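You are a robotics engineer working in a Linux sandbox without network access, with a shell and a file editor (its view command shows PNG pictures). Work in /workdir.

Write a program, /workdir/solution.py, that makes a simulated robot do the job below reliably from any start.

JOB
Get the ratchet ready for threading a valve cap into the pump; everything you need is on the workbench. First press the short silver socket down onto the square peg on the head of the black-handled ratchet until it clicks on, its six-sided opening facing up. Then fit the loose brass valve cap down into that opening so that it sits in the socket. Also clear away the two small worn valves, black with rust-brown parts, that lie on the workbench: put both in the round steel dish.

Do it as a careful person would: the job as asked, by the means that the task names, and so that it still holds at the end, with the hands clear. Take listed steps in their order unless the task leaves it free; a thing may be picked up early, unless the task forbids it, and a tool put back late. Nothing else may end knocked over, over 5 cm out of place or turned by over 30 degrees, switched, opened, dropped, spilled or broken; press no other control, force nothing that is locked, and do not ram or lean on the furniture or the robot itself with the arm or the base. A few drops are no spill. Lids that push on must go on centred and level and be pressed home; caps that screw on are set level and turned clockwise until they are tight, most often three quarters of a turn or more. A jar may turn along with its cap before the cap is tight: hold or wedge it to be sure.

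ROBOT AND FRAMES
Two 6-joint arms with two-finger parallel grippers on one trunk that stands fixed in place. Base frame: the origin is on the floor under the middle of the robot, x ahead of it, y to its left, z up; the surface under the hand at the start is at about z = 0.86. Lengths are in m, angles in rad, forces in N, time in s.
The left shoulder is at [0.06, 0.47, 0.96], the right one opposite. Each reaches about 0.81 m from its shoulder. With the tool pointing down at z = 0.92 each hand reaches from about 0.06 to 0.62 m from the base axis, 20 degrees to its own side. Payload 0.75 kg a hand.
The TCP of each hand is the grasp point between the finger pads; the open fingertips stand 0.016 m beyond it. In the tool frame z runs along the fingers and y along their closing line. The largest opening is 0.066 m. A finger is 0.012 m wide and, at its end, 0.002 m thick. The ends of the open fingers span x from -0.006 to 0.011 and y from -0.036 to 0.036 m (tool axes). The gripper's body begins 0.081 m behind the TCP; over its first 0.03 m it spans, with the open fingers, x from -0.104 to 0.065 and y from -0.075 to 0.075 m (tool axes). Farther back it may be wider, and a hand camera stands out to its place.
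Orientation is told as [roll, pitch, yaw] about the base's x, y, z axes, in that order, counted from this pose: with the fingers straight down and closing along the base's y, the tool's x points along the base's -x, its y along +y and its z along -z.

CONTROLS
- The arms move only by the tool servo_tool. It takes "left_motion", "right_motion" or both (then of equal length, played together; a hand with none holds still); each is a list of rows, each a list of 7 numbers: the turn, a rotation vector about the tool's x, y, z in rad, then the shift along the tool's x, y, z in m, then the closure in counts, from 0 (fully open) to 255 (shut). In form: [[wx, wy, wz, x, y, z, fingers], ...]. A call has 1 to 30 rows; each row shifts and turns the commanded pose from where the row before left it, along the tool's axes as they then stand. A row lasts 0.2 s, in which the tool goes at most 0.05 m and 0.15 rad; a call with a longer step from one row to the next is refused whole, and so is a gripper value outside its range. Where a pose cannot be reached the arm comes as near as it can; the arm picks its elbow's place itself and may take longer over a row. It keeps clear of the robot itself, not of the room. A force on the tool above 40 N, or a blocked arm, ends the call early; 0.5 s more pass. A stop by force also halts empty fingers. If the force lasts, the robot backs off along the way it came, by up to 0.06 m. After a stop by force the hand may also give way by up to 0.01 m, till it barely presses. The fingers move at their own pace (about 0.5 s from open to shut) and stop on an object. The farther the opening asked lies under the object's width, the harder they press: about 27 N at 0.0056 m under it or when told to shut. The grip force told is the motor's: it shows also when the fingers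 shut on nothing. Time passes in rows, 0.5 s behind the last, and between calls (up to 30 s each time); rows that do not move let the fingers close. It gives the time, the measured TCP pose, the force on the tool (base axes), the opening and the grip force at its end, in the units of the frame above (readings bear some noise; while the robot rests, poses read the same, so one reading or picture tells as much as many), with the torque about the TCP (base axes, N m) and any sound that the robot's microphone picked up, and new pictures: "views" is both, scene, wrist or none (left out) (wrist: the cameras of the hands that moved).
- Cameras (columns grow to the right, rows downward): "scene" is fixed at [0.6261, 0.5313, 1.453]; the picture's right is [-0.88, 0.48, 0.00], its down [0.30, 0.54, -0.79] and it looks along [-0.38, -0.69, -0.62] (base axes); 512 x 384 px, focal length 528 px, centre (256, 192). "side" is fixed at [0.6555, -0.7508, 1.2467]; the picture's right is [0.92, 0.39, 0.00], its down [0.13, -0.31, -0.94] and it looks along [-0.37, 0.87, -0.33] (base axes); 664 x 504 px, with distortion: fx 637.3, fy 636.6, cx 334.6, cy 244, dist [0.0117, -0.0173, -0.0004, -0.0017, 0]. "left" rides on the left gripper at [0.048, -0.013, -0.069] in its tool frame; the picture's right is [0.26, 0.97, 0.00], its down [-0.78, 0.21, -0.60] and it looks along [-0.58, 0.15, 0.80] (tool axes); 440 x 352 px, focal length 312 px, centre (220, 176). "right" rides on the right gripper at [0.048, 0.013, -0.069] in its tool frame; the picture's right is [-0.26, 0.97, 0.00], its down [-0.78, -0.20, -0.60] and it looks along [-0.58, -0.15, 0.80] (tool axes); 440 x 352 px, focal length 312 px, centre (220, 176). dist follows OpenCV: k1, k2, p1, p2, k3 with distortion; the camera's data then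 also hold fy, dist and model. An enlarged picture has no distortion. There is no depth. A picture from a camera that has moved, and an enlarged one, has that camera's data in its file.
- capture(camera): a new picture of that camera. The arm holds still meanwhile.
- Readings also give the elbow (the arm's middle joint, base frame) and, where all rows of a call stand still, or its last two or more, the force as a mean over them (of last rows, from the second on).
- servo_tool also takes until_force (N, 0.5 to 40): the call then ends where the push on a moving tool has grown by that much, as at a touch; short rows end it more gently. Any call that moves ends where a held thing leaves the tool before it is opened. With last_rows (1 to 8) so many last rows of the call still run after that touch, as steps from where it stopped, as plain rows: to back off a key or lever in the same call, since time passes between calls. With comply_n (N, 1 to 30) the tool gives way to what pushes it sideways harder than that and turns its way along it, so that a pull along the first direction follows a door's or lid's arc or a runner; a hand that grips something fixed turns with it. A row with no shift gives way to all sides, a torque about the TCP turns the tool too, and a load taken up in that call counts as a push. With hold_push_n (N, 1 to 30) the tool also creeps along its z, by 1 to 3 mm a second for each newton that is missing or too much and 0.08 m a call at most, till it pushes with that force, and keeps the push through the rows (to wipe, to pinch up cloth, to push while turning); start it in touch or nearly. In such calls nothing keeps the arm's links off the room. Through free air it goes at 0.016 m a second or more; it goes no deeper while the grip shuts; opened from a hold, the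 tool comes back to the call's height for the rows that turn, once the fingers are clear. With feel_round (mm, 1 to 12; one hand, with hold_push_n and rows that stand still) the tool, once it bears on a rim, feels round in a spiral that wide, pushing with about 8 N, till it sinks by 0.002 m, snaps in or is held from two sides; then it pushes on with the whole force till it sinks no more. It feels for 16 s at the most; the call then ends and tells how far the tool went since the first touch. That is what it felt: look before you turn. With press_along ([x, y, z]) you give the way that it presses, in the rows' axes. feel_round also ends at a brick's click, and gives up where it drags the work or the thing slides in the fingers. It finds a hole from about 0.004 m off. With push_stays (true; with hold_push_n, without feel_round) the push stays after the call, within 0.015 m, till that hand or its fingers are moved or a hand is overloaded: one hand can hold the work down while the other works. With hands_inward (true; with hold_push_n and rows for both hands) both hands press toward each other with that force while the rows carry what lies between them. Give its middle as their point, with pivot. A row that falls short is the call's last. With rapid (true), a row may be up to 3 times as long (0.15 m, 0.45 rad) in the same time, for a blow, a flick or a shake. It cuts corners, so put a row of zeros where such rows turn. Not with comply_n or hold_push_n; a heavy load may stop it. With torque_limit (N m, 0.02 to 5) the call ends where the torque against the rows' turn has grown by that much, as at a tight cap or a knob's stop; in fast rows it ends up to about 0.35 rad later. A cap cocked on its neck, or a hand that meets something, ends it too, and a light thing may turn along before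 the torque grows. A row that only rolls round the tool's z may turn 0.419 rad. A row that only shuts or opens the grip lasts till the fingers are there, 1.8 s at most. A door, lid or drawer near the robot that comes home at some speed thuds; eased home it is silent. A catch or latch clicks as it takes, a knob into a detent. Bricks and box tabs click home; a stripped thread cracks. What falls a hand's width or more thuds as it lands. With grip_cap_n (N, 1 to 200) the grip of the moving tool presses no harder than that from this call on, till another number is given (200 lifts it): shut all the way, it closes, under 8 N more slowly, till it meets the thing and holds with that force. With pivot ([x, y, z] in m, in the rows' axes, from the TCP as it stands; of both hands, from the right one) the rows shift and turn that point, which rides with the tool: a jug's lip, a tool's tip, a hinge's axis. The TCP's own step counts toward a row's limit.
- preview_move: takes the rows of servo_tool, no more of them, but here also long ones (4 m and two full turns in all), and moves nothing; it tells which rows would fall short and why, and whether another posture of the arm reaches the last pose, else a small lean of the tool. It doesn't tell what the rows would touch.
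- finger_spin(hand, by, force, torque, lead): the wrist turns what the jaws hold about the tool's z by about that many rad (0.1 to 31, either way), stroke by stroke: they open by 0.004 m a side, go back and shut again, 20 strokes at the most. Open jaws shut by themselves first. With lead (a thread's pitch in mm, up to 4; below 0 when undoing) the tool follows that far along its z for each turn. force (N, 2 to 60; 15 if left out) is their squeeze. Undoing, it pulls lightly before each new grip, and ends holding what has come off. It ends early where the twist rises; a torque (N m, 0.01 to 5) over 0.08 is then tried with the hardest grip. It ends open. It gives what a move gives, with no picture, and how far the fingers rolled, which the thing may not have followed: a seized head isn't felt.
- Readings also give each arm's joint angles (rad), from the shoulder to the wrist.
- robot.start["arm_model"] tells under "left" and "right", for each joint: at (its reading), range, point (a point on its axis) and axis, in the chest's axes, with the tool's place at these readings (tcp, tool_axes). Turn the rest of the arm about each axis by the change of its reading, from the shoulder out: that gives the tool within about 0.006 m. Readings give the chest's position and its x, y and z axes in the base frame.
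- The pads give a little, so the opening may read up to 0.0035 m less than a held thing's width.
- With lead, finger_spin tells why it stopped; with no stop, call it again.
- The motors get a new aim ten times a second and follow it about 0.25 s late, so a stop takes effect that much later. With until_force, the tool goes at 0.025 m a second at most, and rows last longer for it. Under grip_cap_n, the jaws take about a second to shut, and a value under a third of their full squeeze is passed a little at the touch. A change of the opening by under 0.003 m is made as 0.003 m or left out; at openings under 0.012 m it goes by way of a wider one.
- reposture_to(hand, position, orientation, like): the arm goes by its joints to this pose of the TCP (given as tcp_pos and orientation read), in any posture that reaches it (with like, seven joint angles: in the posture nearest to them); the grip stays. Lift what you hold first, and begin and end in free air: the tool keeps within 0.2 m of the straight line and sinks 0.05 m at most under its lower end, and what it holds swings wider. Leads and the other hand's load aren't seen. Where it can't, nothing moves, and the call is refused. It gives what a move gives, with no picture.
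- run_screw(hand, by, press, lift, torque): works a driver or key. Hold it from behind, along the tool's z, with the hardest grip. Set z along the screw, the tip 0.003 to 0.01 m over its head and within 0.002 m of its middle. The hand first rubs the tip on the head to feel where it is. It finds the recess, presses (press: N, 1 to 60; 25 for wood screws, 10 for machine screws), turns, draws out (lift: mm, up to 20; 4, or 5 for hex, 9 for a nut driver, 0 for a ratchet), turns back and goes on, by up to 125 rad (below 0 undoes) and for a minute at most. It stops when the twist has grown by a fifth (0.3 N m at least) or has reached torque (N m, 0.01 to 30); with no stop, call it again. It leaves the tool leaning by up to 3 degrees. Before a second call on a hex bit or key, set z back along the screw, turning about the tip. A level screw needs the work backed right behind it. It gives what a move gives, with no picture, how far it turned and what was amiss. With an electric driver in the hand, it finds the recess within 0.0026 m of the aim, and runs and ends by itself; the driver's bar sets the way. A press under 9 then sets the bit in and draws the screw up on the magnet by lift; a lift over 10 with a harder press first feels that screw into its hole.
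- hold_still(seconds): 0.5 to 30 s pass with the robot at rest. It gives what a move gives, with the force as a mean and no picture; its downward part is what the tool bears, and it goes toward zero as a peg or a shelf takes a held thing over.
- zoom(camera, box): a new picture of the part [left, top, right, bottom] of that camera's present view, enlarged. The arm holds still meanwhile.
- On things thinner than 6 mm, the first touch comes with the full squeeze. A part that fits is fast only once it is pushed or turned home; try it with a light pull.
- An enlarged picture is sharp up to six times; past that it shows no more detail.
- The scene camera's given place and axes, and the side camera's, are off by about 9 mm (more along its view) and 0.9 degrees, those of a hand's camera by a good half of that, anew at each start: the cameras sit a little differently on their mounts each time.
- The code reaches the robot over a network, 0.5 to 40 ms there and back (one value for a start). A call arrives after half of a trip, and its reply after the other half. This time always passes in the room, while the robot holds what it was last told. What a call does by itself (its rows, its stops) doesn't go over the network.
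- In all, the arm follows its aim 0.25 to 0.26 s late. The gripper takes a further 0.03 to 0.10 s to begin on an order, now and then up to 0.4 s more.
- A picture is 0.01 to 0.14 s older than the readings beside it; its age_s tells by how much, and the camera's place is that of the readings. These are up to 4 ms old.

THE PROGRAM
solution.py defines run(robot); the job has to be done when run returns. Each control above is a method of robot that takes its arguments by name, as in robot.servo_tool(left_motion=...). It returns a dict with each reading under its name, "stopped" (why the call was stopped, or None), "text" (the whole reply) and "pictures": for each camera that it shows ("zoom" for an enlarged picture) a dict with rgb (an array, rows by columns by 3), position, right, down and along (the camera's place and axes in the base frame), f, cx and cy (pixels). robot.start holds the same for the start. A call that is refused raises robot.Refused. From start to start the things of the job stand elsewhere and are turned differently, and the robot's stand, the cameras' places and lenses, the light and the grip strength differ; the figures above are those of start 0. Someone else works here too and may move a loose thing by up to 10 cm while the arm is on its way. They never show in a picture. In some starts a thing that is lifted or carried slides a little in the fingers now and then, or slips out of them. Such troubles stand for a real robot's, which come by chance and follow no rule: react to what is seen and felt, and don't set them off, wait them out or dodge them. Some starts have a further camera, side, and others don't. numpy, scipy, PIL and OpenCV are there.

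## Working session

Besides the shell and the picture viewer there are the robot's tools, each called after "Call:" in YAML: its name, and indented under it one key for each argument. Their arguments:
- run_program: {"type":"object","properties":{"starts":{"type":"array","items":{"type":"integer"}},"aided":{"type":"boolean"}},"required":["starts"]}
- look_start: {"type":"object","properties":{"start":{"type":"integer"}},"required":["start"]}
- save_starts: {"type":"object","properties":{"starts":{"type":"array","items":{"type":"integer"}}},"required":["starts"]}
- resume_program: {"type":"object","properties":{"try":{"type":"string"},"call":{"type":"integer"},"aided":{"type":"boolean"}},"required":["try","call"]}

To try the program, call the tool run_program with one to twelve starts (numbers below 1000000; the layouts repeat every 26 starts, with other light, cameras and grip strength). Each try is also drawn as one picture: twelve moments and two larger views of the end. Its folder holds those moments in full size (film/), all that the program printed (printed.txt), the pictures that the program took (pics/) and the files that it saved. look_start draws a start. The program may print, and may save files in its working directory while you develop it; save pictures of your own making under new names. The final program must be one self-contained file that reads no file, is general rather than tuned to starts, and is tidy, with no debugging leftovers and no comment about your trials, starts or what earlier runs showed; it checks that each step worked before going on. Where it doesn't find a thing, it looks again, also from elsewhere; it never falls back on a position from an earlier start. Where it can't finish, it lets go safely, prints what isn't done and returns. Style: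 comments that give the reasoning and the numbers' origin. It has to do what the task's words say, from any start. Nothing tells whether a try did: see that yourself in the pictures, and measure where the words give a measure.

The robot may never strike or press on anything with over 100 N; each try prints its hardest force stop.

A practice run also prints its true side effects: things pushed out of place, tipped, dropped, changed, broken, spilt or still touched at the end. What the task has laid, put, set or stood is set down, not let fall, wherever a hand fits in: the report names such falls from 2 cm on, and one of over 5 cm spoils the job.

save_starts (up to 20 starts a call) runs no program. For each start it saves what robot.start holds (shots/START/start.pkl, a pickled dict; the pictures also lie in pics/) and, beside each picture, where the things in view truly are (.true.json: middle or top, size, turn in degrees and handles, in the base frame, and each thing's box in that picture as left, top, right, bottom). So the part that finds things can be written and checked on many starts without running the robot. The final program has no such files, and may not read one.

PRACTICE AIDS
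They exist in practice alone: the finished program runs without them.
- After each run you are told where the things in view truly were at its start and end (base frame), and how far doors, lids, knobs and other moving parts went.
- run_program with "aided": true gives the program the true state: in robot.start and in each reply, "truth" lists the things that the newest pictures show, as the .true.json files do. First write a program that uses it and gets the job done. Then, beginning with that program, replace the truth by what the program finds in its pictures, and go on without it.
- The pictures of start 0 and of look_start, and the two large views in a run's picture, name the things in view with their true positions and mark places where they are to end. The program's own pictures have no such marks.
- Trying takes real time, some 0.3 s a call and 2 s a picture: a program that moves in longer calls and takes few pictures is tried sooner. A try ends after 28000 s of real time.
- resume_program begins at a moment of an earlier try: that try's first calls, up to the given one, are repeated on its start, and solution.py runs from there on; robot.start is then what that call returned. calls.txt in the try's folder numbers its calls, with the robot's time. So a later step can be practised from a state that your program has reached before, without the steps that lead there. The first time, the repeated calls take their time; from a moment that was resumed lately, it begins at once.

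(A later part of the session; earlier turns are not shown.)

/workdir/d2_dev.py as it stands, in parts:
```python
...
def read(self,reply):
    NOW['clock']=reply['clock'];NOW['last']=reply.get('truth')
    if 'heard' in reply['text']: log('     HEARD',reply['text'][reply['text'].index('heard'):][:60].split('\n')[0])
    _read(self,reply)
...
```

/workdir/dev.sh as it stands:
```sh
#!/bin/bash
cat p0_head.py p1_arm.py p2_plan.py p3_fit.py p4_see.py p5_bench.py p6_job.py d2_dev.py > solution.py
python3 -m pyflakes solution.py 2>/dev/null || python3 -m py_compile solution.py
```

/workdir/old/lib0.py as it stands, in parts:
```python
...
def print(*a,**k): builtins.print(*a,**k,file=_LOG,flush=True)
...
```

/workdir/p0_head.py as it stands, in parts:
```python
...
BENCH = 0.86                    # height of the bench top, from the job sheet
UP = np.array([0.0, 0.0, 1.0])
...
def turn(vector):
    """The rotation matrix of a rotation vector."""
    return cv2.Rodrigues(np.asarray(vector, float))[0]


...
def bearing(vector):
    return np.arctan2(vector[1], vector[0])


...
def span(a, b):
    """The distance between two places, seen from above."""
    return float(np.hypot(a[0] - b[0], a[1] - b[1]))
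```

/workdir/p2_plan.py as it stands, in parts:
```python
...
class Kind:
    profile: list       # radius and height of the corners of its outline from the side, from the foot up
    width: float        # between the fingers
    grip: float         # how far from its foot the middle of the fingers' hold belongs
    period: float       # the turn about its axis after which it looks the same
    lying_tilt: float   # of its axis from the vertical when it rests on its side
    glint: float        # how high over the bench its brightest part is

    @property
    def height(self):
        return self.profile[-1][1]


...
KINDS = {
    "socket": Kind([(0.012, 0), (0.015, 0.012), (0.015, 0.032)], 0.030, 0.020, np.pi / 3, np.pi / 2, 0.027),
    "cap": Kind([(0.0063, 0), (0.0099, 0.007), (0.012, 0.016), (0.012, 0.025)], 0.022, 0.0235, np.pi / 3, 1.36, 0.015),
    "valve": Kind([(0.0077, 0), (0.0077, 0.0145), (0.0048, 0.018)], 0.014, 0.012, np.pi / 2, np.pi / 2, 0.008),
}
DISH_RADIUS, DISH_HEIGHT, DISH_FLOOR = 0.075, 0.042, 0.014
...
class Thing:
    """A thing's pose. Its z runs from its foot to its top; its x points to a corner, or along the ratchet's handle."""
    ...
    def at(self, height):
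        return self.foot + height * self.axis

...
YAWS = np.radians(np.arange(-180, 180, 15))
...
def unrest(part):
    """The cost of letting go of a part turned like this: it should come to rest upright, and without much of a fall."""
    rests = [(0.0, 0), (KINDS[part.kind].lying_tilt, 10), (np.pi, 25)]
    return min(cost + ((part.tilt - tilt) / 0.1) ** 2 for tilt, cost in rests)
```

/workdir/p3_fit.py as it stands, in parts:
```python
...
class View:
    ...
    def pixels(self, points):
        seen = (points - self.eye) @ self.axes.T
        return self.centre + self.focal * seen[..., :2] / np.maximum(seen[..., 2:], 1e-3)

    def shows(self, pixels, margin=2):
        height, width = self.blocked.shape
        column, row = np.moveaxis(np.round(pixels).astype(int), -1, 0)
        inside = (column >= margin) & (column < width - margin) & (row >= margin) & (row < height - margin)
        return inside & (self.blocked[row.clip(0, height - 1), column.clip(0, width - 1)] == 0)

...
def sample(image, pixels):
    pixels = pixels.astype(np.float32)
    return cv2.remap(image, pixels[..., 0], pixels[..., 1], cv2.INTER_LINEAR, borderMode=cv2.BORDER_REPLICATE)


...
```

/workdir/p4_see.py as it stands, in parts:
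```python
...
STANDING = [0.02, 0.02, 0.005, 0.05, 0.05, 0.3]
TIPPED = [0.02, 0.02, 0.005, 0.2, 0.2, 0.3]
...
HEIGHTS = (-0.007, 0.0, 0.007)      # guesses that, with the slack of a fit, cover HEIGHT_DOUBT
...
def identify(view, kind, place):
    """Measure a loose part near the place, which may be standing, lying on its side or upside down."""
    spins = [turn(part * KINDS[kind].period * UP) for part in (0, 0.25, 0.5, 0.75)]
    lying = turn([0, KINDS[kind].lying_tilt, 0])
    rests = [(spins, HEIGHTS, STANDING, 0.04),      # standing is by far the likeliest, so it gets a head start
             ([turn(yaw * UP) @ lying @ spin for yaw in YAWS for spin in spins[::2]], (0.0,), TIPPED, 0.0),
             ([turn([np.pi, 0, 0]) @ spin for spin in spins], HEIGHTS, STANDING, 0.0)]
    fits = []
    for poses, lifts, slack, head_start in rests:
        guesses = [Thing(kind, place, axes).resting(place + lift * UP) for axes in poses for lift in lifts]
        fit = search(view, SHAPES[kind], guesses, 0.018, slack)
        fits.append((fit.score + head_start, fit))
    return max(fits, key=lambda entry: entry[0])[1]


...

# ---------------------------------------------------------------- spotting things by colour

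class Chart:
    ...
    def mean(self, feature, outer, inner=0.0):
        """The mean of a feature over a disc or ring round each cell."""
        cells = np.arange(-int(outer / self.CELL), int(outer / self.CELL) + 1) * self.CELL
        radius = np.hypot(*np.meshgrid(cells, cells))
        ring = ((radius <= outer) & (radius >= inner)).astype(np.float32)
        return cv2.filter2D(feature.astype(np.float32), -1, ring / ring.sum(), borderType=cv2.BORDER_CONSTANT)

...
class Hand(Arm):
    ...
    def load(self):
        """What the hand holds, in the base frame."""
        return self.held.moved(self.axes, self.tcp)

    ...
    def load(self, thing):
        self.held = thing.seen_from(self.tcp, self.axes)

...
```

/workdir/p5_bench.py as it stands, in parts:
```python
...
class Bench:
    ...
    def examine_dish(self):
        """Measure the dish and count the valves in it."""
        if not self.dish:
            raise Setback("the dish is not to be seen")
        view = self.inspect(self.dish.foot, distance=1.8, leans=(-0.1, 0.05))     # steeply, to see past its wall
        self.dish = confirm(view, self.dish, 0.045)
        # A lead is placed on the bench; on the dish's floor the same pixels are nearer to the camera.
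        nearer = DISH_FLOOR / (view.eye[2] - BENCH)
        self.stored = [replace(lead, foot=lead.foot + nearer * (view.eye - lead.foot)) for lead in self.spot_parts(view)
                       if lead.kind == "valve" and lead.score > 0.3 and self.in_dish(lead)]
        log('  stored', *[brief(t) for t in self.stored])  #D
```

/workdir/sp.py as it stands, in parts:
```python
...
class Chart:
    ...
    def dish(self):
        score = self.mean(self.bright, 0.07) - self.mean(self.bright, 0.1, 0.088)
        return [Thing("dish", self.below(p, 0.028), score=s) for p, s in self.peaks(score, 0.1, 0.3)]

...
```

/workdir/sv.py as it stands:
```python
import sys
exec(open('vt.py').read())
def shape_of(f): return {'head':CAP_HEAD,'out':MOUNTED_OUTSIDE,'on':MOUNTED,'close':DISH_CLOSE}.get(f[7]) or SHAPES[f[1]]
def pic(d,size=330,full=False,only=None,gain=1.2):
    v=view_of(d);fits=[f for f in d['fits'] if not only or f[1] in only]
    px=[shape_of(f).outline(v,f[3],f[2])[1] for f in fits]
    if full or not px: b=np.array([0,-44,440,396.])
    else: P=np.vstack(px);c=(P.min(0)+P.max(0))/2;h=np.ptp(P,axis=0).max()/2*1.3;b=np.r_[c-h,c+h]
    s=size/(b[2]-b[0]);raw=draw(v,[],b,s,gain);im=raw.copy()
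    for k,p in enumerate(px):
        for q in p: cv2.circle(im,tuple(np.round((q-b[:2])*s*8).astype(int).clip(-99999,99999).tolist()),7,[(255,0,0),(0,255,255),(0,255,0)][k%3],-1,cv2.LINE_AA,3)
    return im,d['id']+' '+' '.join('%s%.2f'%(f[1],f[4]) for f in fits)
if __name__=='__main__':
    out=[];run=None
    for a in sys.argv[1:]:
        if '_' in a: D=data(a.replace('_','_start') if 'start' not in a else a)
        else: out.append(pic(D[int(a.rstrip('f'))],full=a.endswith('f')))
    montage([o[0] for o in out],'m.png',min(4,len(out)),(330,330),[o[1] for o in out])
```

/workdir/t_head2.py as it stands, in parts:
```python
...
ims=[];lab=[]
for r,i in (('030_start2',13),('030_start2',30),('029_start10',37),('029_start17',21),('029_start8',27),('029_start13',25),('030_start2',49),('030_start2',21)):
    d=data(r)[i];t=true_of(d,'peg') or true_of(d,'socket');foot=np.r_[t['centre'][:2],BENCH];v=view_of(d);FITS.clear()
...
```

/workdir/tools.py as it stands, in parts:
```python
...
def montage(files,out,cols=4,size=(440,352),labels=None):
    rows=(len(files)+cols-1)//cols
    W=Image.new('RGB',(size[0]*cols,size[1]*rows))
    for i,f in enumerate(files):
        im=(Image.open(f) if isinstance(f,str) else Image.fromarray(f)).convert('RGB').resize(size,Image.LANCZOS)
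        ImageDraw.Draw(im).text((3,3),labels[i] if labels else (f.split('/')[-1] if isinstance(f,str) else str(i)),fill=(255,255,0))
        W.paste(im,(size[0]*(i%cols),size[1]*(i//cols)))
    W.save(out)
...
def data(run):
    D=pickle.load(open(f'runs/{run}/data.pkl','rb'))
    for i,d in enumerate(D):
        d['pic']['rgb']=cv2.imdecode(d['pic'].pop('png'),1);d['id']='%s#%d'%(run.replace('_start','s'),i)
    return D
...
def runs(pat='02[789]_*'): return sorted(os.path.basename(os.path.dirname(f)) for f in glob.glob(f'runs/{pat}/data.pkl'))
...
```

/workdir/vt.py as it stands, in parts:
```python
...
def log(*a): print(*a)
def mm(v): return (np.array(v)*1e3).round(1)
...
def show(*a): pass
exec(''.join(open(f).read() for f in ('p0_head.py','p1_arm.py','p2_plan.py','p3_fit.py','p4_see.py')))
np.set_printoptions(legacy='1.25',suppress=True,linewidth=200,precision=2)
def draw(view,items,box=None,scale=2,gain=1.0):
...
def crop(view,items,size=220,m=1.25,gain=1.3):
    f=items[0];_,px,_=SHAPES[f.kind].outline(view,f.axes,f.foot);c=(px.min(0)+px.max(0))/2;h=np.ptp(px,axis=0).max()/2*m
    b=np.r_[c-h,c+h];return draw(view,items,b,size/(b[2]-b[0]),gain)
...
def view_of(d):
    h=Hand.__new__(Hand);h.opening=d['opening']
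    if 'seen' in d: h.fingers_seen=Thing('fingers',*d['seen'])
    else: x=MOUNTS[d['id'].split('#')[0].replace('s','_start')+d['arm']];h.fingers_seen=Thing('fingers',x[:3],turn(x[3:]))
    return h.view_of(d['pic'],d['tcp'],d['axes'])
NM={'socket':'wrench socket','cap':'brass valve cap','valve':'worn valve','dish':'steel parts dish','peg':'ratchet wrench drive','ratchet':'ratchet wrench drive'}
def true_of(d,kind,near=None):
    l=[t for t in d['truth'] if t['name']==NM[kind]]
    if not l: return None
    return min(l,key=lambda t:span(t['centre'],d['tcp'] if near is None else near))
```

```bash
cd /workdir && awk '$1>=18 && $1<=135' runs/032_start12/log.txt | grep -v dish | cut -c1-165| sed -E 's/ +/ /g'
```

```text
 20 calib right [3.5 6.1 1.3] 0.75
 20 inspect [321.4 -23.2 875. ] [right yaw 60 lean 17 cost 0.0]
 24 #6 locate peg(315,2,-4 t1 y7 s0.74) d [-6.1 25.4 -4.4] | off true [ 5. 10. -4.] tilt None
 24 inspect [473. 39.8 860. ] [left yaw -45 lean 17 cost 0.0]
 29 notice socket(466,45,0 t0 y0 s1.00)
 29 #7 identify socket(458,53,7 t3 y17 s0.57) d [-8.5 8.3 6.9] | off true [ 1. -8. 7.] tilt 0
 29 inspect [457.5 52.9 866.9] [right yaw 60 lean 17 cost 0.1]
 35 #8 locate socket(460,67,-1 t3 y15 s0.58) d [ 2.4 14.1 -7.4] | off true [ 3. 6. -0.] tilt 0
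 35 inspect [459.9 67.1 859.5] [left yaw -105 lean 6 cost 2.1]
 42 #9 locate socket(459,51,6 t3 y14 s0.59) d [ -0.7 -15.9 6.3] | off true [ 3. -10. 6.] tilt 0
 42 votes [-0.9 -6.5 -5.4 -4.2 -3. 0. ]
 42 fetch socket(459,51,6 t3 y14 s0.59) direct [left yaw -90 lean 22 cost 0.7] detour [left yaw -45 lean 30 cost 4.5]
 44 #10 locate socket(456,53,6 t3 y18 s0.64) d [-3.2 2.3 -0.1] | off true [-0. -8. 6.] tilt 0
 48 #11 locate socket(455,55,4 t2 y18 s0.66) d [-0.6 1.8 -1.4] | off true [-1. -6. 4.] tilt 0
 50 opening 0.0281
 52 #12 load socket(453,55,16 t2 y27 s0.73) d [-1.2 -1.2 0.4] | off true [-1. -7. 5.] tilt 1
 52 thread 0 [left yaw -81 lean 20 cost 0.1]
 56 #13 load socket(263,-3,49 t19 y39 s0.57) d [ 0.5 2. -4.5] | off true [-7. -5. 7.] tilt 19
 56 #13 locate peg(303,-18,5 t3 y9 s0.71) d [-12.2 -20.1 9.1] | off true [-7. -8. 5.] tilt None
 57 #14 load socket(269,-20,47 t20 y41 s0.73) d [ 1.2 -1.5 -1.5] | off true [-6. -7. 7.] tilt 20
 57 #14 locate peg(302,-16,5 t3 y9 s0.72) d [-1.5 1.4 0.5] | off true [-8. -7. 5.] tilt None
 59 #15 load socket(333,-5,52 t23 y40 s0.73) d [ 0.3 -0.1 0.4] | off true [-2. -5. 8.] tilt 21
 59 #15 locate peg(307,-15,11 t4 y8 s0.77) d [3.9 3. 5.8] | off true [-3. -5. 10.] tilt None
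 60 #16 load socket(303,-9,49 t20 y40 s0.68) d [-0.3 1.1 -1.6] | off true [-2. -5. 9.] tilt 19
 63 hover along -5.0 across 0.2 z 3.3 [1. 1.1 3.7] | true along -7 across -3 z 3 tilt 21 yaw -30 ERR peg (2.0 6.6 3.7) (3.9 6.1 3.3) (0.5 1.1 -2.0) mean (2.2
 67 slid along 3.2 across 0.2 z 0.8 [-10. 15.4 3.8] | true along -4 across -3 z 1 tilt 20 yaw -30
 72 righted along 5.4 across -0.6 z -1.4 [-8.7 9.7 1.2] | true along -3 across -1 z 1 tilt 1 yaw -31
 74 #17 load socket(311,-13,49 t2 y39 s0.71) d [ 0.1 0.2 -0. ] | off true [-2. -7. 6.] tilt 1
 74 thread 0 [left yaw -81 lean 31 cost 0.4]
 74 SETBACK a pose is out of reach
 75 aside [left yaw -60 lean 30 cost 0.6] socket(310,-101,1 t3 y59 s0.71)
 78 #18 load socket(313,-100,21 t2 y60 s0.70) d [ 0.2 -0.1 0.2] | off true [-4. -8. 6.] tilt 4
 93 calib left [ 1.1 1.7 -6. ] 0.64
 103 calib right [3.4 6.3 1.6] 0.77
 103 inspect [325.7 -30.2 875. ] [right yaw 60 lean 17 cost 0.0]
 107 #25 locate peg(319,-1,-5 t1 y9 s0.74) d [-6.9 29.3 -4.9] | off true [ 5. 11. -5.] tilt None
 107 inspect [332.5 -90.8 860. ] [left yaw -60 lean 17 cost 0.0]
 112 notice valve(373,-99,0 t0 y0 s1.00) socket(326,-115,0 t0 y0 s1.00) socket(302,-24,0 t0 y0 s0.49)
 112 #26 identify socket(318,-102,8 t2 y3 s0.59) d [-8.5 13.5 8.2] | off true [ -1. -11. 8.] tilt 0
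 112 votes [-0.6 6. -0.4 -0.4 0. 0. ]
 112 fetch socket(318,-102,8 t2 y3 s0.59) direct [left yaw -60 lean 22 cost 2.3] detour [left yaw -60 lean 30 cost 4.5]
 115 #27 locate socket(315,-102,5 t4 y2 s0.56) d [-2.9 -0.3 -2.8] | off true [ -4. -11. 5.] tilt 0
 120 #28 locate socket(315,-99,5 t4 y2 s0.62) d [ 0.1 3.1 -0.8] | off true [-4. -8. 5.] tilt 0
 122 opening 0.0281
 124 #29 load socket(315,-99,16 t3 y2 s0.67) d [ 0.4 -0.7 -0.1] | off true [-4. -9. 4.] tilt 0
 124 thread 0 [left yaw -53 lean 20 cost 2.1]
 127 #30 load socket(275,-29,52 t21 y11 s0.63) d [-0.1 0.7 0.1] | off true [-8. -7. 4.] tilt 21
 127 #30 locate peg(302,-20,3 t2 y7 s0.64) d [-16.6 -19.6 7.9] | off true [-11. -8. 3.] tilt None
 129 #31 load socket(272,-36,47 t22 y10 s0.66) d [ 0. -0.3 -0.3] | off true [-9. -7. 4.] tilt 22
 129 #31 locate peg(301,-21,2 t3 y6 s0.62) d [-0.9 -0.2 -1. ] | off true [-12. -7. 2.] tilt None
 130 #32 load socket(324,5,47 t22 y10 s0.64) d [-0.1 0.1 0.4] | off true [-7. -6. 5.] tilt 21
 130 #32 locate peg(304,-21,8 t4 y9 s0.71) d [ 1.8 -0.3 5.4] | off true [-9. -7. 8.] tilt None
 131 #33 load socket(300,-13,47 t22 y10 s0.65) d [ 0.1 -0.2 0. ] | off true [-8. -7. 5.] tilt 21
 134 hover along -4.8 across -0.3 z 3.0 [ 0.2 -1.9 4.7] | true along -7 across -2 z 3 tilt 21 yaw 2 ERR peg (3.0 2.4 2.5) (3.6 2.5 3.6) (1.0 0.2 -2.9) mean (2
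```

```bash
cd /workdir && python3 sv.py 032_12 7 8 9 26 032_16 16 17 18f 19f && awk '$1>=91 && $1<=200' runs/032_start16/log.txt | grep -v "dish(" | cut -c1-150| sed -E 's/ +/ /g' | head -24
```

```text
 91 #17 load socket(316,271,52 t162 y47 s0.31) d [ 16.9 -17.8 16.4] | off true [ 3. 1. -13.] tilt 59
 112 calib left [6. 5.5 7.1] 0.59
 122 calib right [ 1.4 -0.8 4.5] 0.78
 122 inspect [315.7 23.4 875. ] [left yaw -60 lean 17 cost 0.0]
 127 #24 locate peg(313,-15,-7 t1 y-0 s0.66) d [ -2.3 -38.7 -6.9] | off true [ 3. -7. -7.] tilt None
 127 inspect [352.1 275.9 860. ] [left yaw -45 lean 17 cost 0.1]
 130 notice cap(383,235,0 t0 y0 s0.85) socket(317,281,0 t0 y0 s1.00)
 130 #25 identify socket(333,288,17 t92 y39 s0.36) d [16.3 6.5 16.7] | off true [1. 7. 1.] tilt 66
 130 votes [ 0. 0. -1.8 -3.4 -1.8 0. ]
 130 fetch socket(333,288,17 t92 y39 s0.36) direct None detour [left yaw 44 lean 5 cost 16.4]
 136 #26 locate socket(342,292,16 t93 y60 s0.27) d [ 8.9 4. -0.4] | off true [10. 10. 0.] tilt 66
 136 SETBACK the socket is not where it was
 148 calib left [5.8 5.8 7.3] 0.59
 158 calib right [ 1.4 -0.2 4.6] 0.77
 158 inspect [323.5 0.4 875. ] [left yaw -60 lean 17 cost 0.0]
 162 #33 locate peg(316,-14,-6 t1 y8 s0.65) d [ -7.8 -14.1 -6.2] | off true [ 5. -6. -6.] tilt None
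 162 inspect [343.1 284.7 860. ] [left yaw 75 lean 6 cost 4.3]
 167 notice cap(422,235,0 t0 y0 s0.38) socket(332,278,0 t0 y0 s0.99)
 167 #34 identify socket(321,285,16 t86 y67 s0.48) d [-11.2 6.5 16.1] | off true [15. 10. 2.] tilt 66
 167 votes [ 0. -1. -2.5 3.5 -0.8 0. ]
 167 fetch socket(321,285,16 t86 y67 s0.48) direct None detour [left yaw -17 lean -34 cost 8.8]
 173 #35 locate socket(315,282,11 t86 y65 s0.29) d [-6.1 -2.5 -5.1] | off true [ 9. 7. -3.] tilt 66
 173 SETBACK the socket is not where it was
 184 calib left [6. 5.5 6.9] 0.61
```

View /workdir/m.png

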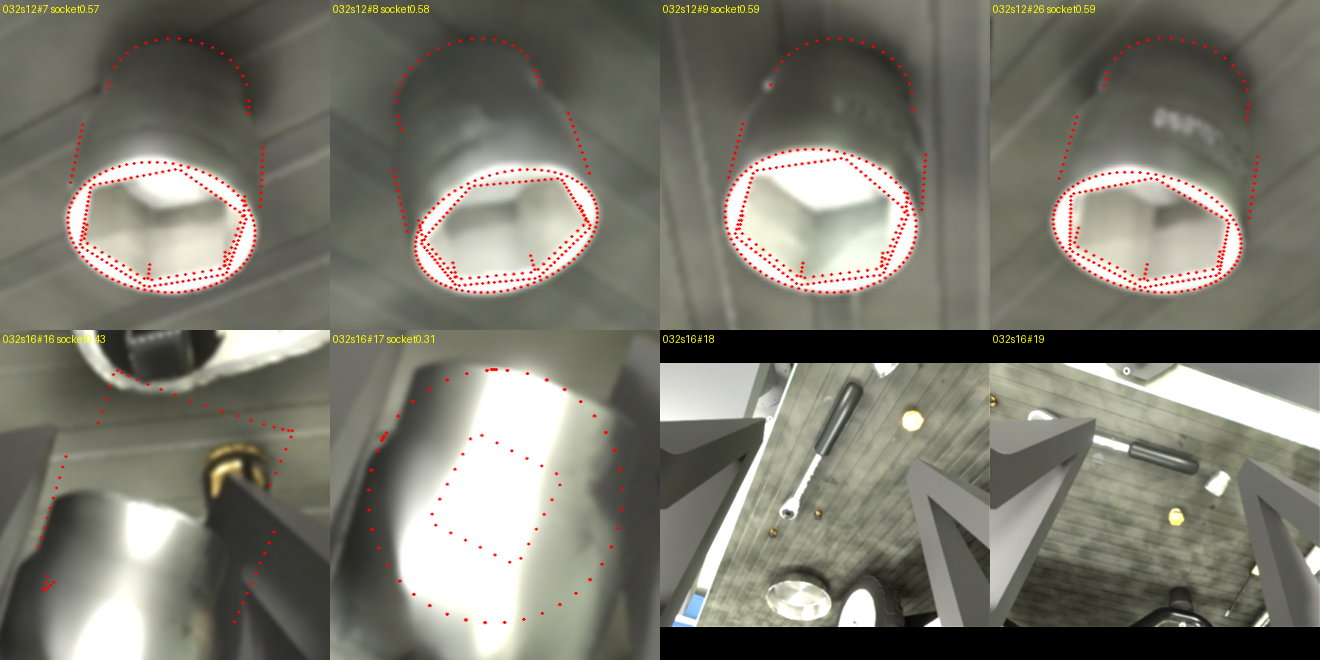

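```bash
cd /workdir && cat > t_rest.py <<'EOF'
import pickle,glob,collections
for f in sorted(glob.glob('runs/*/data.pkl')):
    try: D=pickle.load(open(f,'rb'))
    except Exception as e: continue
    c=collections.Counter()
    for d in D:
        if d.get('held'): continue
        for t in d.get('truth') or []:
            if t['name'] in('wrench socket','brass valve cap','worn valve') and (t.get('tilt') or 0)>12 and t['centre'][2]<0.9: c[t['name'],t['tilt'],t['centre'][2]]+=1
    if c: print(f.split('/')[1],dict(c))
EOF
python3 t_rest.py; grep -h "socket" runs/032_start16/*.txt | grep -i -E "tipp|side eff|end" | head -5 | cut -c1-300; ls runs/032_start16
```

```text
027_start2 {('brass valve cap', 78, 0.87): 7}
028_start3 {('worn valve', 17, 0.885): 1, ('worn valve', 101, 0.882): 5}
028_start4 {('brass valve cap', 13, 0.882): 1}
029_start11 {('brass valve cap', 78, 0.87): 23, ('worn valve', 14, 0.885): 1}
029_start13 {('brass valve cap', 78, 0.87): 23}
029_start17 {('worn valve', 101, 0.882): 9}
029_start18 {('brass valve cap', 27, 0.884): 1}
029_start5 {('worn valve', 21, 0.886): 1}
029_start6 {('wrench socket', 21, 0.896): 1, ('wrench socket', 91, 0.874): 1, ('wrench socket', 90, 0.874): 33}
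029_start7 {('worn valve', 22, 0.885): 1}
029_start8 {('worn valve', 16, 0.885): 1}
030_start0 {('wrench socket', 64, 0.875): 23}
031_start8 {('worn valve', 94, 0.868): 64}
032_start11 {('brass valve cap', 78, 0.87): 24}
032_start16 {('wrench socket', 66, 0.875): 63}
calls.txt
data.pkl
film
film.png
log.txt
pics
printed.txt
solution.py
```

```bash
cd /workdir && for r in runs/031_* runs/032_*; do echo "${r#runs/}: $(grep -E -B1 " stored" $r/log.txt | grep -E "stored|locate" | sed -E 's/.*(#[0-9]+) locate.*/\1/; s/.*stored//; s/valve\(([-0-9]+,[-0-9]+),[^s]*s([0-9.]+)\)/\2/g' | tr '\n' ' ' | cut -c1-220)"; done
```

```text
031_start0: #25  #31  1.00 #43  0.73 0.99 
031_start1: #27  #33  0.82 #45  0.50 0.75 
031_start3: #27  #33  0.85 #44  0.55 0.85 
031_start4: #40  #47  0.89 #60  0.39 0.89 
031_start5: #26  #32  0.95 #44  0.61 0.96 
031_start8: #57  #63  0.59 #74  0.61 #85  0.68 #95  0.73 #105  0.56 #116  0.74 #127  0.71 
032_start11: #60  #66  0.80 #77  0.44 0.85 
032_start12: #44  #50  0.77 #56  0.61 0.85 
032_start13: #60  #66  0.97 #77  0.40 0.97 
032_start15: #27  #38  0.68 #50  0.70 #59  0.32 0.67 
032_start16: #72  #78  0.80 #84  1.00 1.00 
032_start17: #29  #40  0.72 #51  0.66 0.77 
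032_start7: #34  #41  1.00 #47  0.95 1.00 
032_start9: #35  #42  0.34 #49  0.39 #56  0.72 #65  0.70 #77  0.70 #87  0.65 #95  0.61 #107  0.57 
```

```bash
cd /workdir && cat > t_dish.py <<'EOF'
exec(open('vt.py').read())
import sys
out=[]
for a in sys.argv[1:]:
    if '_' in a: D=data(a.replace('_','_start'));continue
    d=D[int(a)];v=view_of(d);f=d['fits'][0];c=v.pixels(f[2]+0.02*UP);b=np.r_[c-75,c+75]
    out.append((draw(v,[],b,330/150,1.0),d['id']))
montage([o[0] for o in out],'m.png',4,(330,330),[o[1] for o in out])
EOF
python3 t_dish.py 032_9 42 49 56 65 032_15 38 50 59 032_13 77 031_4 60 031_1 45 032_11 77 032_7 47
```

```text
(no output)
```

View /workdir/m.png

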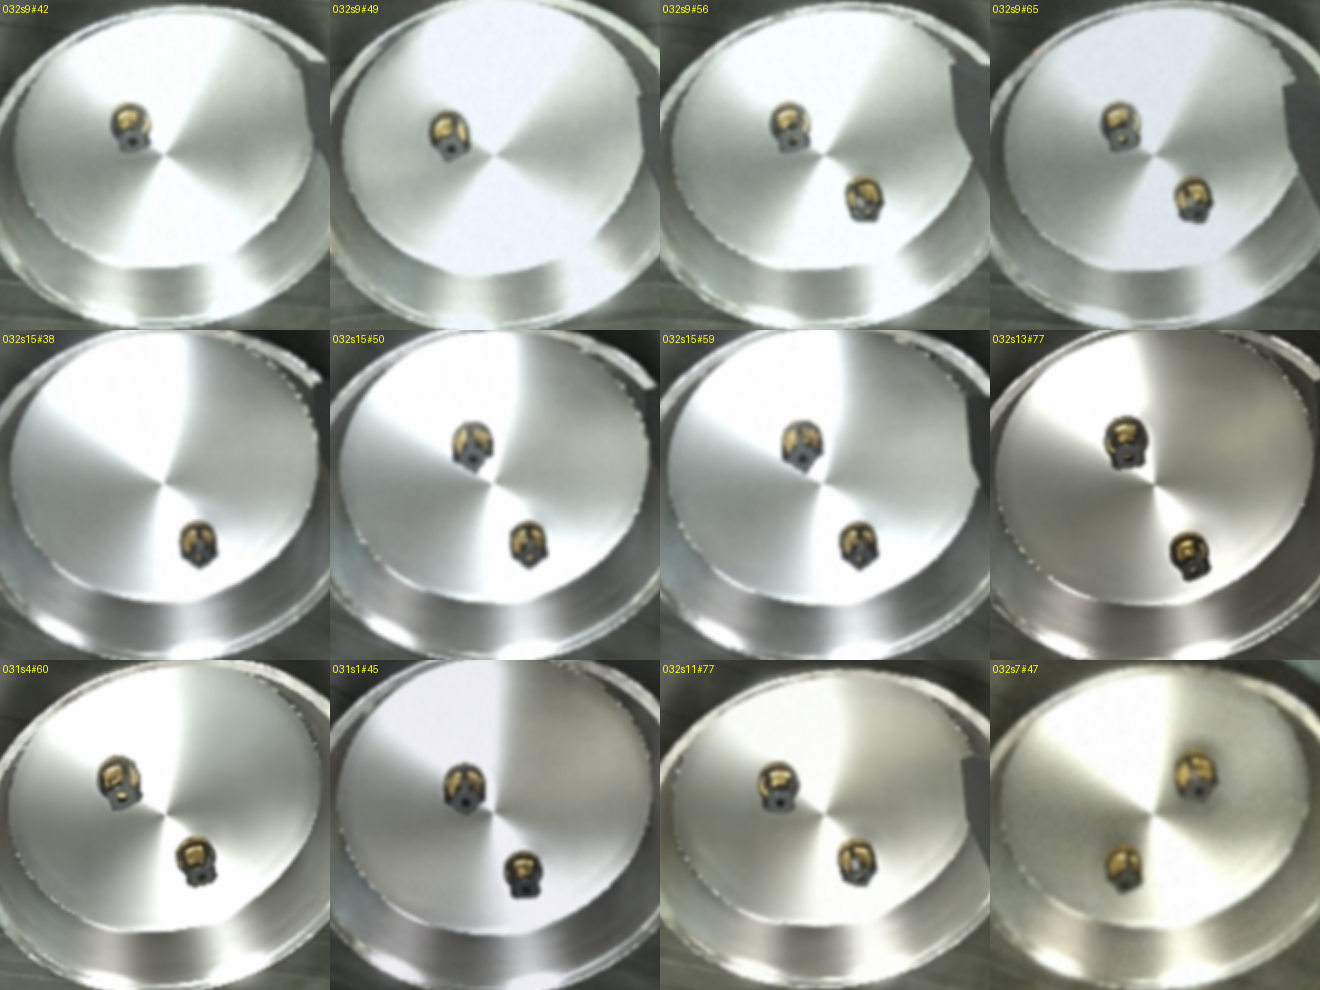

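```bash
cd /workdir && mkdir -p old/v032 && cp p*.py d2_dev.py old/v032/ && cat > ed.py <<'EOF'
def sub(f,a,b,n=1):
    s=open(f).read();assert s.count(a)==n,(f,a,s.count(a));open(f,'w').write(s.replace(a,b))
def block(f,start,end,new):
    s=open(f).read();assert s.count(start)==1,(start,s.count(start));i=s.index(start);j=s.index(end,i+len(start)) if end else len(s);open(f,'w').write(s[:i]+new+s[j:])
EOF
python3 - <<'EOF'
from ed import *
sub('p4_see.py','''# ---------------------------------------------------------------- spotting things by colour
''','''def valves_in(view, dish):
    """The valves in the dish. Glare washes out their colour there, but they are dark spots on its shiny floor."""
    across = np.arange(-70, 71) / 1000
    floor = np.dstack([*np.meshgrid(across, across), np.full((141, 141), DISH_FLOOR)]) + dish.foot
    pixels = view.pixels(floor + KINDS["valve"].glint * UP)
    disc = cv2.getStructuringElement(cv2.MORPH_ELLIPSE, (25, 25))       # too wide to fit into a valve
    darkness = cv2.morphologyEx(sample(view.tone_map, pixels)[..., 2].copy(), cv2.MORPH_BLACKHAT, disc)
    dark = (darkness > 0.3) & view.shows(pixels) & (np.hypot(*np.meshgrid(across, across)) < 0.058)
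    spots = cv2.morphologyEx(dark.astype(np.uint8), cv2.MORPH_OPEN, np.ones((5, 5), np.uint8))
    _, _, boxes, middles = cv2.connectedComponentsWithStats(spots)
    valves = []
    for (*_, area), (column, row) in zip(boxes[1:], middles[1:]):       # a valve covers 170 to 300 square millimetres
        valves += [Thing("valve", floor[round(row), round(column)], score=area)] * (int(area > 110) + int(area > 400))
    return valves


# ---------------------------------------------------------------- spotting things by colour
''')
EOF
cat > t_dish2.py <<'EOF'
exec(open('vt.py').read())
import collections
A=[];bad=0;n=0
for r in runs('03[012]_*'):
    for d in data(r):
        F=[f for f in d['fits'] if f[1]=='dish' and f[7] is None]
        if len(d['fits'])!=1 or not F or d['tcp'][2]>1.12 and abs(abs(d['tcp'][1])-0.29)<0.05 and abs(d['tcp'][0]-0.27)<0.045 or not d['truth']: continue
        f=F[0];t=true_of(d,'dish')
        if not t or f[4]<0.34: continue
        want=sum(v['name']=='worn valve' and span(v['centre'],t['centre'])<0.07 for v in d['truth'])
        got=valves_in(view_of(d),Thing('dish',f[2],f[3]));A+=[g.score for g in got];n+=1
        if len(got)!=want: print(d['id'],want,[g.score for g in got]);bad+=1
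print(n,bad,np.percentile(A,[0,5,50,95,100]))
EOF
python3 t_dish2.py
```

```text
030s0#73 1 [448, 448]
030s0#82 1 [461, 461]
030s0#94 2 [220, 472, 472]
030s2#42 1 [164, 362]
030s2#48 2 [376, 517, 517]
61 5 [163.  219.  318.  466.5 517. ]
```

```bash
cd /workdir && python3 - <<'EOF'
from ed import *
block('p4_see.py','def valves_in','# -----','''def valves_in(view, dish):
    """The valves in the dish: dark spots on its shiny floor, with a hint of brass that the glare has left them."""
    floor = np.mgrid[-70:71, -70:71, 0:1].reshape(3, 141, 141).T / 1000 + dish.at(DISH_FLOOR)   # a point to the millimetre
    pixels = view.pixels(floor + KINDS["valve"].glint * UP)
    red, _, blue = cv2.split(sample(view.tone_map, pixels))
    darkness = cv2.morphologyEx(blue, cv2.MORPH_BLACKHAT, cv2.getStructuringElement(cv2.MORPH_ELLIPSE, (29, 29)))
    inside = view.shows(pixels) & (np.linalg.norm(floor - dish.at(DISH_FLOOR), axis=2) < 0.058)
    dark = cv2.morphologyEx(((darkness > 0.4) & inside).astype(np.uint8), cv2.MORPH_OPEN, np.ones((5, 5), np.uint8))
    count, labels = cv2.connectedComponents(dark)
    spots = [labels == label for label in range(1, count)]
    yellow = red - blue - np.median((red - blue)[inside])
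    # A valve covers 200 square millimetres or more, and its brass is 0.3 or more redder than the floor.
    return [Thing("valve", floor[spot].mean(0), score=(spot.sum(), np.percentile(yellow[spot], 90))) for spot in spots
            if spot.sum() > 100 and np.percentile(yellow[spot], 90) > 0.15]


''')
EOF
sed -i 's/np.percentile(A,\[0,5,50,95,100\])/np.percentile(A,[0,5,50,95,100],axis=0).T/' t_dish2.py; python3 t_dish2.py
```

```text
030s0#94 2 [(445, 0.55499905)]
032s11#77 2 [(340, 0.41095248)]
61 2 [[126.   199.   290.5  416.5  471.  ]
 [  0.32   0.34   0.43   0.55   0.55]]
```

```bash
cd /workdir && cat > t_dish3.py <<'EOF'
exec(open('vt.py').read())
src=open('p4_see.py').read();i=src.index('def valves_in');src=src[i:src.index('# -----',i)].replace("    # A valve covers","    print([(s.sum(),np.percentile(yellow[s],90).round(2),darkness[s].max().round(2)) for s in spots]);OUT.append(np.dstack([darkness*200,dark*100,inside*80]).clip(0,255).astype(np.uint8))\n    # A")
exec(src);OUT=[]
for r,k in(('032_start11',77),('030_start0',94),('030_start2',42),('032_start7',47)):
    d=data(r)[k];f=d['fits'][0];valves_in(view_of(d),Thing('dish',f[2],f[3]))
montage(OUT,'m.png',4,(282,282))
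EOF
python3 t_dish3.py
```

```text
[(61, 0.44, 1.18), (25, -0.04, 1.17), (340, 0.41, 1.44)]
[(88, 0.59, 1.36), (35, 0.34, 1.07), (25, -0.03, 1.05), (445, 0.55, 1.65)]
[(112, 0.05, 0.57), (327, 0.55, 1.37), (56, -0.01, 0.5)]
[(298, 0.49, 1.11), (217, 0.51, 1.04)]
```

View /workdir/m.png

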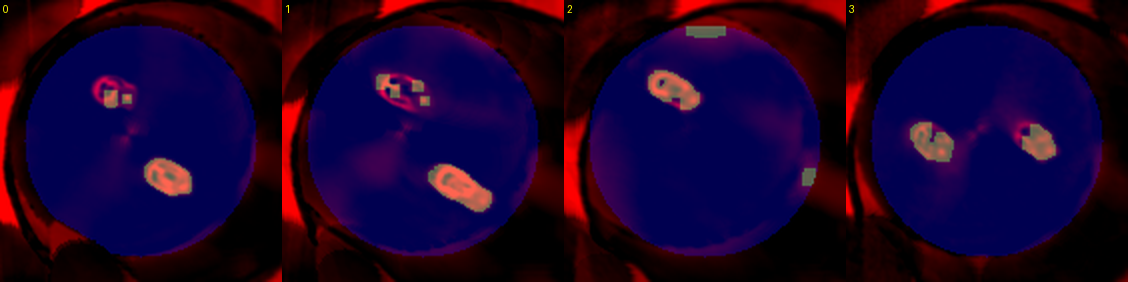

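```bash
cd /workdir && python3 - <<'EOF'
from ed import *
sub('p4_see.py','''    dark = cv2.morphologyEx(((darkness > 0.4) & inside).astype(np.uint8), cv2.MORPH_OPEN, np.ones((5, 5), np.uint8))
    count, labels = cv2.connectedComponents(dark)
''','''    dark = cv2.morphologyEx(((darkness > 0.4) & inside).astype(np.uint8), cv2.MORPH_CLOSE, np.ones((7, 7), np.uint8))
    count, labels = cv2.connectedComponents(cv2.morphologyEx(dark, cv2.MORPH_OPEN, np.ones((5, 5), np.uint8)))
''')
EOF
python3 t_dish2.py; cat t_lie.py; cat t_load.py
```

```text
61 0 [[227.   233.5  302.5  418.5  480.  ]
 [  0.32   0.34   0.43   0.55   0.55]]
exec(open('vt.py').read())
ims=[];lab=[]
for d in alldata('02[789]_*')+alldata('03[01]_*'):
  for kind in ('valve','cap'):
    for t in d['truth'] or []:
        if t['name']!=NM[kind] or t.get('tilt',0)<45: continue
        v=view_of(d);c=np.array(t['centre'])
        if np.linalg.norm(v.eye-c)>0.24 or not v.shows(v.pixels(c),25): continue
        f=identify(v,kind,np.r_[c[:2],BENCH])
        ims.append(crop(v,[f],200,1.7,1.3));lab.append(d['id']+' %.2f t%.0f y%.0f %s'%(f.score,np.degrees(f.tilt),np.degrees(bearing(f.axis)),mm(f.middle-c).round().astype(int)))
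print(len(ims));montage(ims[:40],'m.png',8,(200,200),lab)
exec(open('vt.py').read())
import time
D=data('031_start8');ims=[];lab=[]
for i0 in (14,):
  held=Thing(*D[i0]['held'])
  for i in (15,16,17,18,19,20,21,22):
    d=D[i];h=Hand.__new__(Hand);h.tcp,h.axes,h.held=d['tcp'],d['axes'],held;v=view_of(d);t0=time.time();h.measure_load(v);held=h.held
    t=true_of(d,'socket');ims.append(crop(v,[h.load],300,1.4,1.0));lab.append(d['id']+' %.2f t%.0f (%s) y%.0f %.1fs'%(h.load.score,np.degrees(h.load.tilt),t['tilt'],nearest(np.degrees(h.load.yaw)-t['yaw'],0,60),time.time()-t0))
montage(ims,'m.png',4,(300,300),lab)
```

```bash
cd /workdir && python3 - <<'EOF'
from ed import *
sub('p4_see.py','score=(spot.sum(), np.percentile(yellow[spot], 90))) for spot in spots\n            if',') for spot in spots if'.replace(') for',') for'))
sub('p4_see.py','floor[spot].mean(0), ) for','floor[spot].mean(0)) for')
block('p5_bench.py','        # A lead is placed on the bench; on the dish','        log(\'  stored','''        self.stored = valves_in(view, self.dish)
''')
sub('p2_plan.py','    lying_tilt: float   # of its axis from the vertical when it rests on its side','    lying: tuple        # the tilts from the vertical at which it can rest on its side')
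sub('p2_plan.py','0.030, 0.020, np.pi / 3, np.pi / 2, 0.027)','0.030, 0.020, np.pi / 3, (1.13, 1.57), 0.027)')
sub('p2_plan.py','np.pi / 3, 1.36, 0.015)','np.pi / 3, (1.36,), 0.015)')
sub('p2_plan.py','np.pi / 2, np.pi / 2, 0.008)','np.pi / 2, (1.65,), 0.008)')
sub('p2_plan.py','rests = [(0.0, 0), (KINDS[part.kind].lying_tilt, 10), (np.pi, 25)]','rests = [(0.0, 0), *((tilt, 10) for tilt in KINDS[part.kind].lying), (np.pi, 25)]')
sub('p4_see.py','''    lying = turn([0, KINDS[kind].lying_tilt, 0])
    rests = [(spins, HEIGHTS, STANDING, 0.04),      # standing is by far the likeliest, so it gets a head start
             ([turn(yaw * UP) @ lying @ spin for yaw in YAWS for spin in spins[::2]], (0.0,), TIPPED, 0.0),
             ([turn([np.pi, 0, 0]) @ spin for spin in spins], HEIGHTS, STANDING, 0.0)]
''','''    rests = [(spins, HEIGHTS, STANDING, 0.04),      # standing is by far the likeliest, so it gets a head start
             ([turn([np.pi, 0, 0]) @ spin for spin in spins], HEIGHTS, STANDING, 0.0)]
    rests += [([turn(yaw * UP) @ turn([0, tilt, 0]) @ spin for yaw in YAWS for spin in spins[::2]], (0.0,), TIPPED, 0.0)
              for tilt in KINDS[kind].lying]
''')
EOF
cat > t_lie2.py <<'EOF'
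exec(open('vt.py').read())
import sys
ims=[];lab=[];kind='socket'
for d in data('029_start6')+data('030_start0')+data('032_start16'):
    for t in d['truth'] or []:
        if t['name']!=NM[kind] or t.get('tilt',0)<45 or d.get('held'): continue
        v=view_of(d);c=np.array(t['centre'])
        if np.linalg.norm(v.eye-c)>0.24 or not v.shows(v.pixels(c),25): continue
        f=identify(v,kind,np.r_[c[:2],BENCH])
        ims.append(crop(v,[f],220,1.5,1.0));lab.append(d['id']+' %.2f t%.0f/%s y%.0f %s'%(f.score,np.degrees(f.tilt),t['tilt'],np.degrees(bearing(f.axis)),mm(f.middle-c).round().astype(int)))
print(len(ims));montage(ims[:24],'m.png',6,(220,220),lab)
EOF
python3 t_lie2.py
```

```text
17
```

View /workdir/m.png

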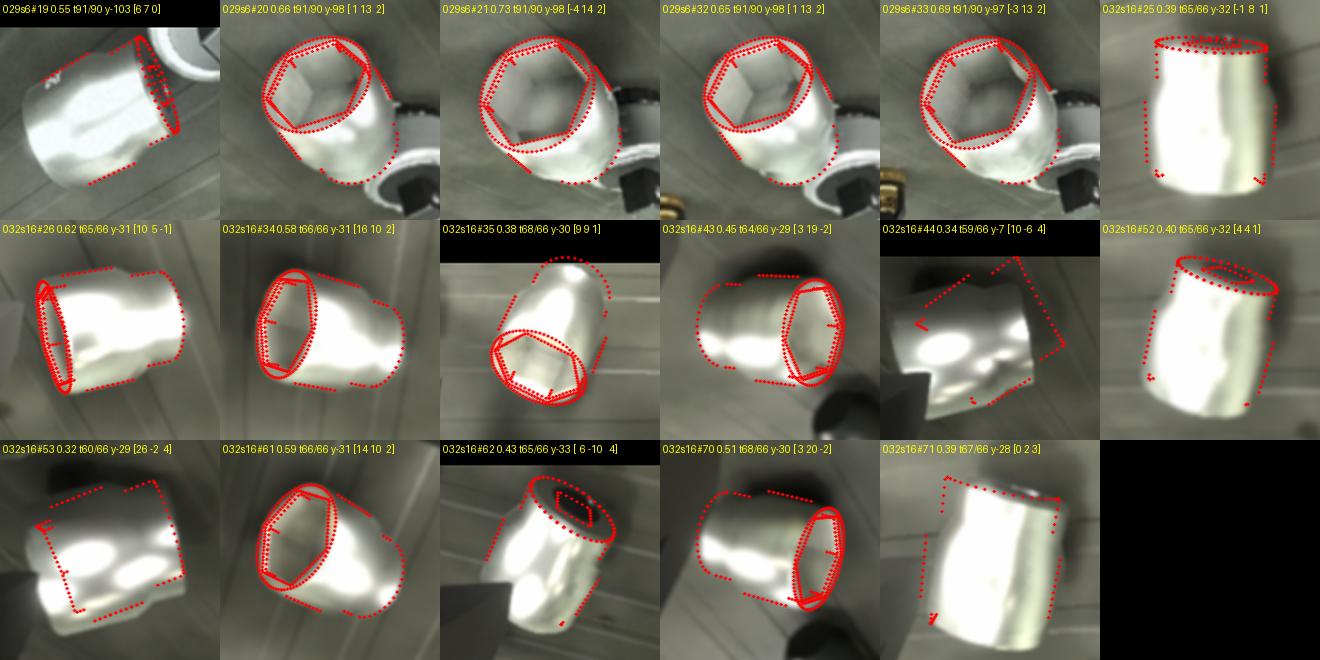

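```bash
cd /workdir && cat > t_prof.py <<'EOF'
exec(open('vt.py').read())
D=data('032_start16');E=data('029_start6');ims=[]
for d in (D[25],D[26],D[34],D[71],E[19],D[52]):
    v=view_of(d);c=np.array(true_of(d,'socket')['centre']);f=identify(v,'socket',np.r_[c[:2],BENCH])
    side=np.cross(f.axis,v.eye-f.middle);side/=np.linalg.norm(side)
    z=np.linspace(0.038,-0.006,440)[:,None,None];r=np.linspace(-0.022,0.022,440)[None,:,None]
    im=sample(d['pic']['rgb'].astype(np.float32),v.pixels(f.foot+z*f.axis+r*side));im=(255*(im/255)**0.6).astype(np.uint8)
    for rr,zz in [(0.0122,0),(0.0122,.008),(.015,.012),(.015,.02),(.015,.027),(.0144,.032)]:
        for s in(-1,1): cv2.circle(im,(int(220+s*rr*1e4),int((0.038-zz)*1e4)),2,(255,0,0),-1)
    ims.append(im)
montage(ims,'m.png',3,(440,440))
EOF
python3 t_prof.py
```

```text
(no output)
```

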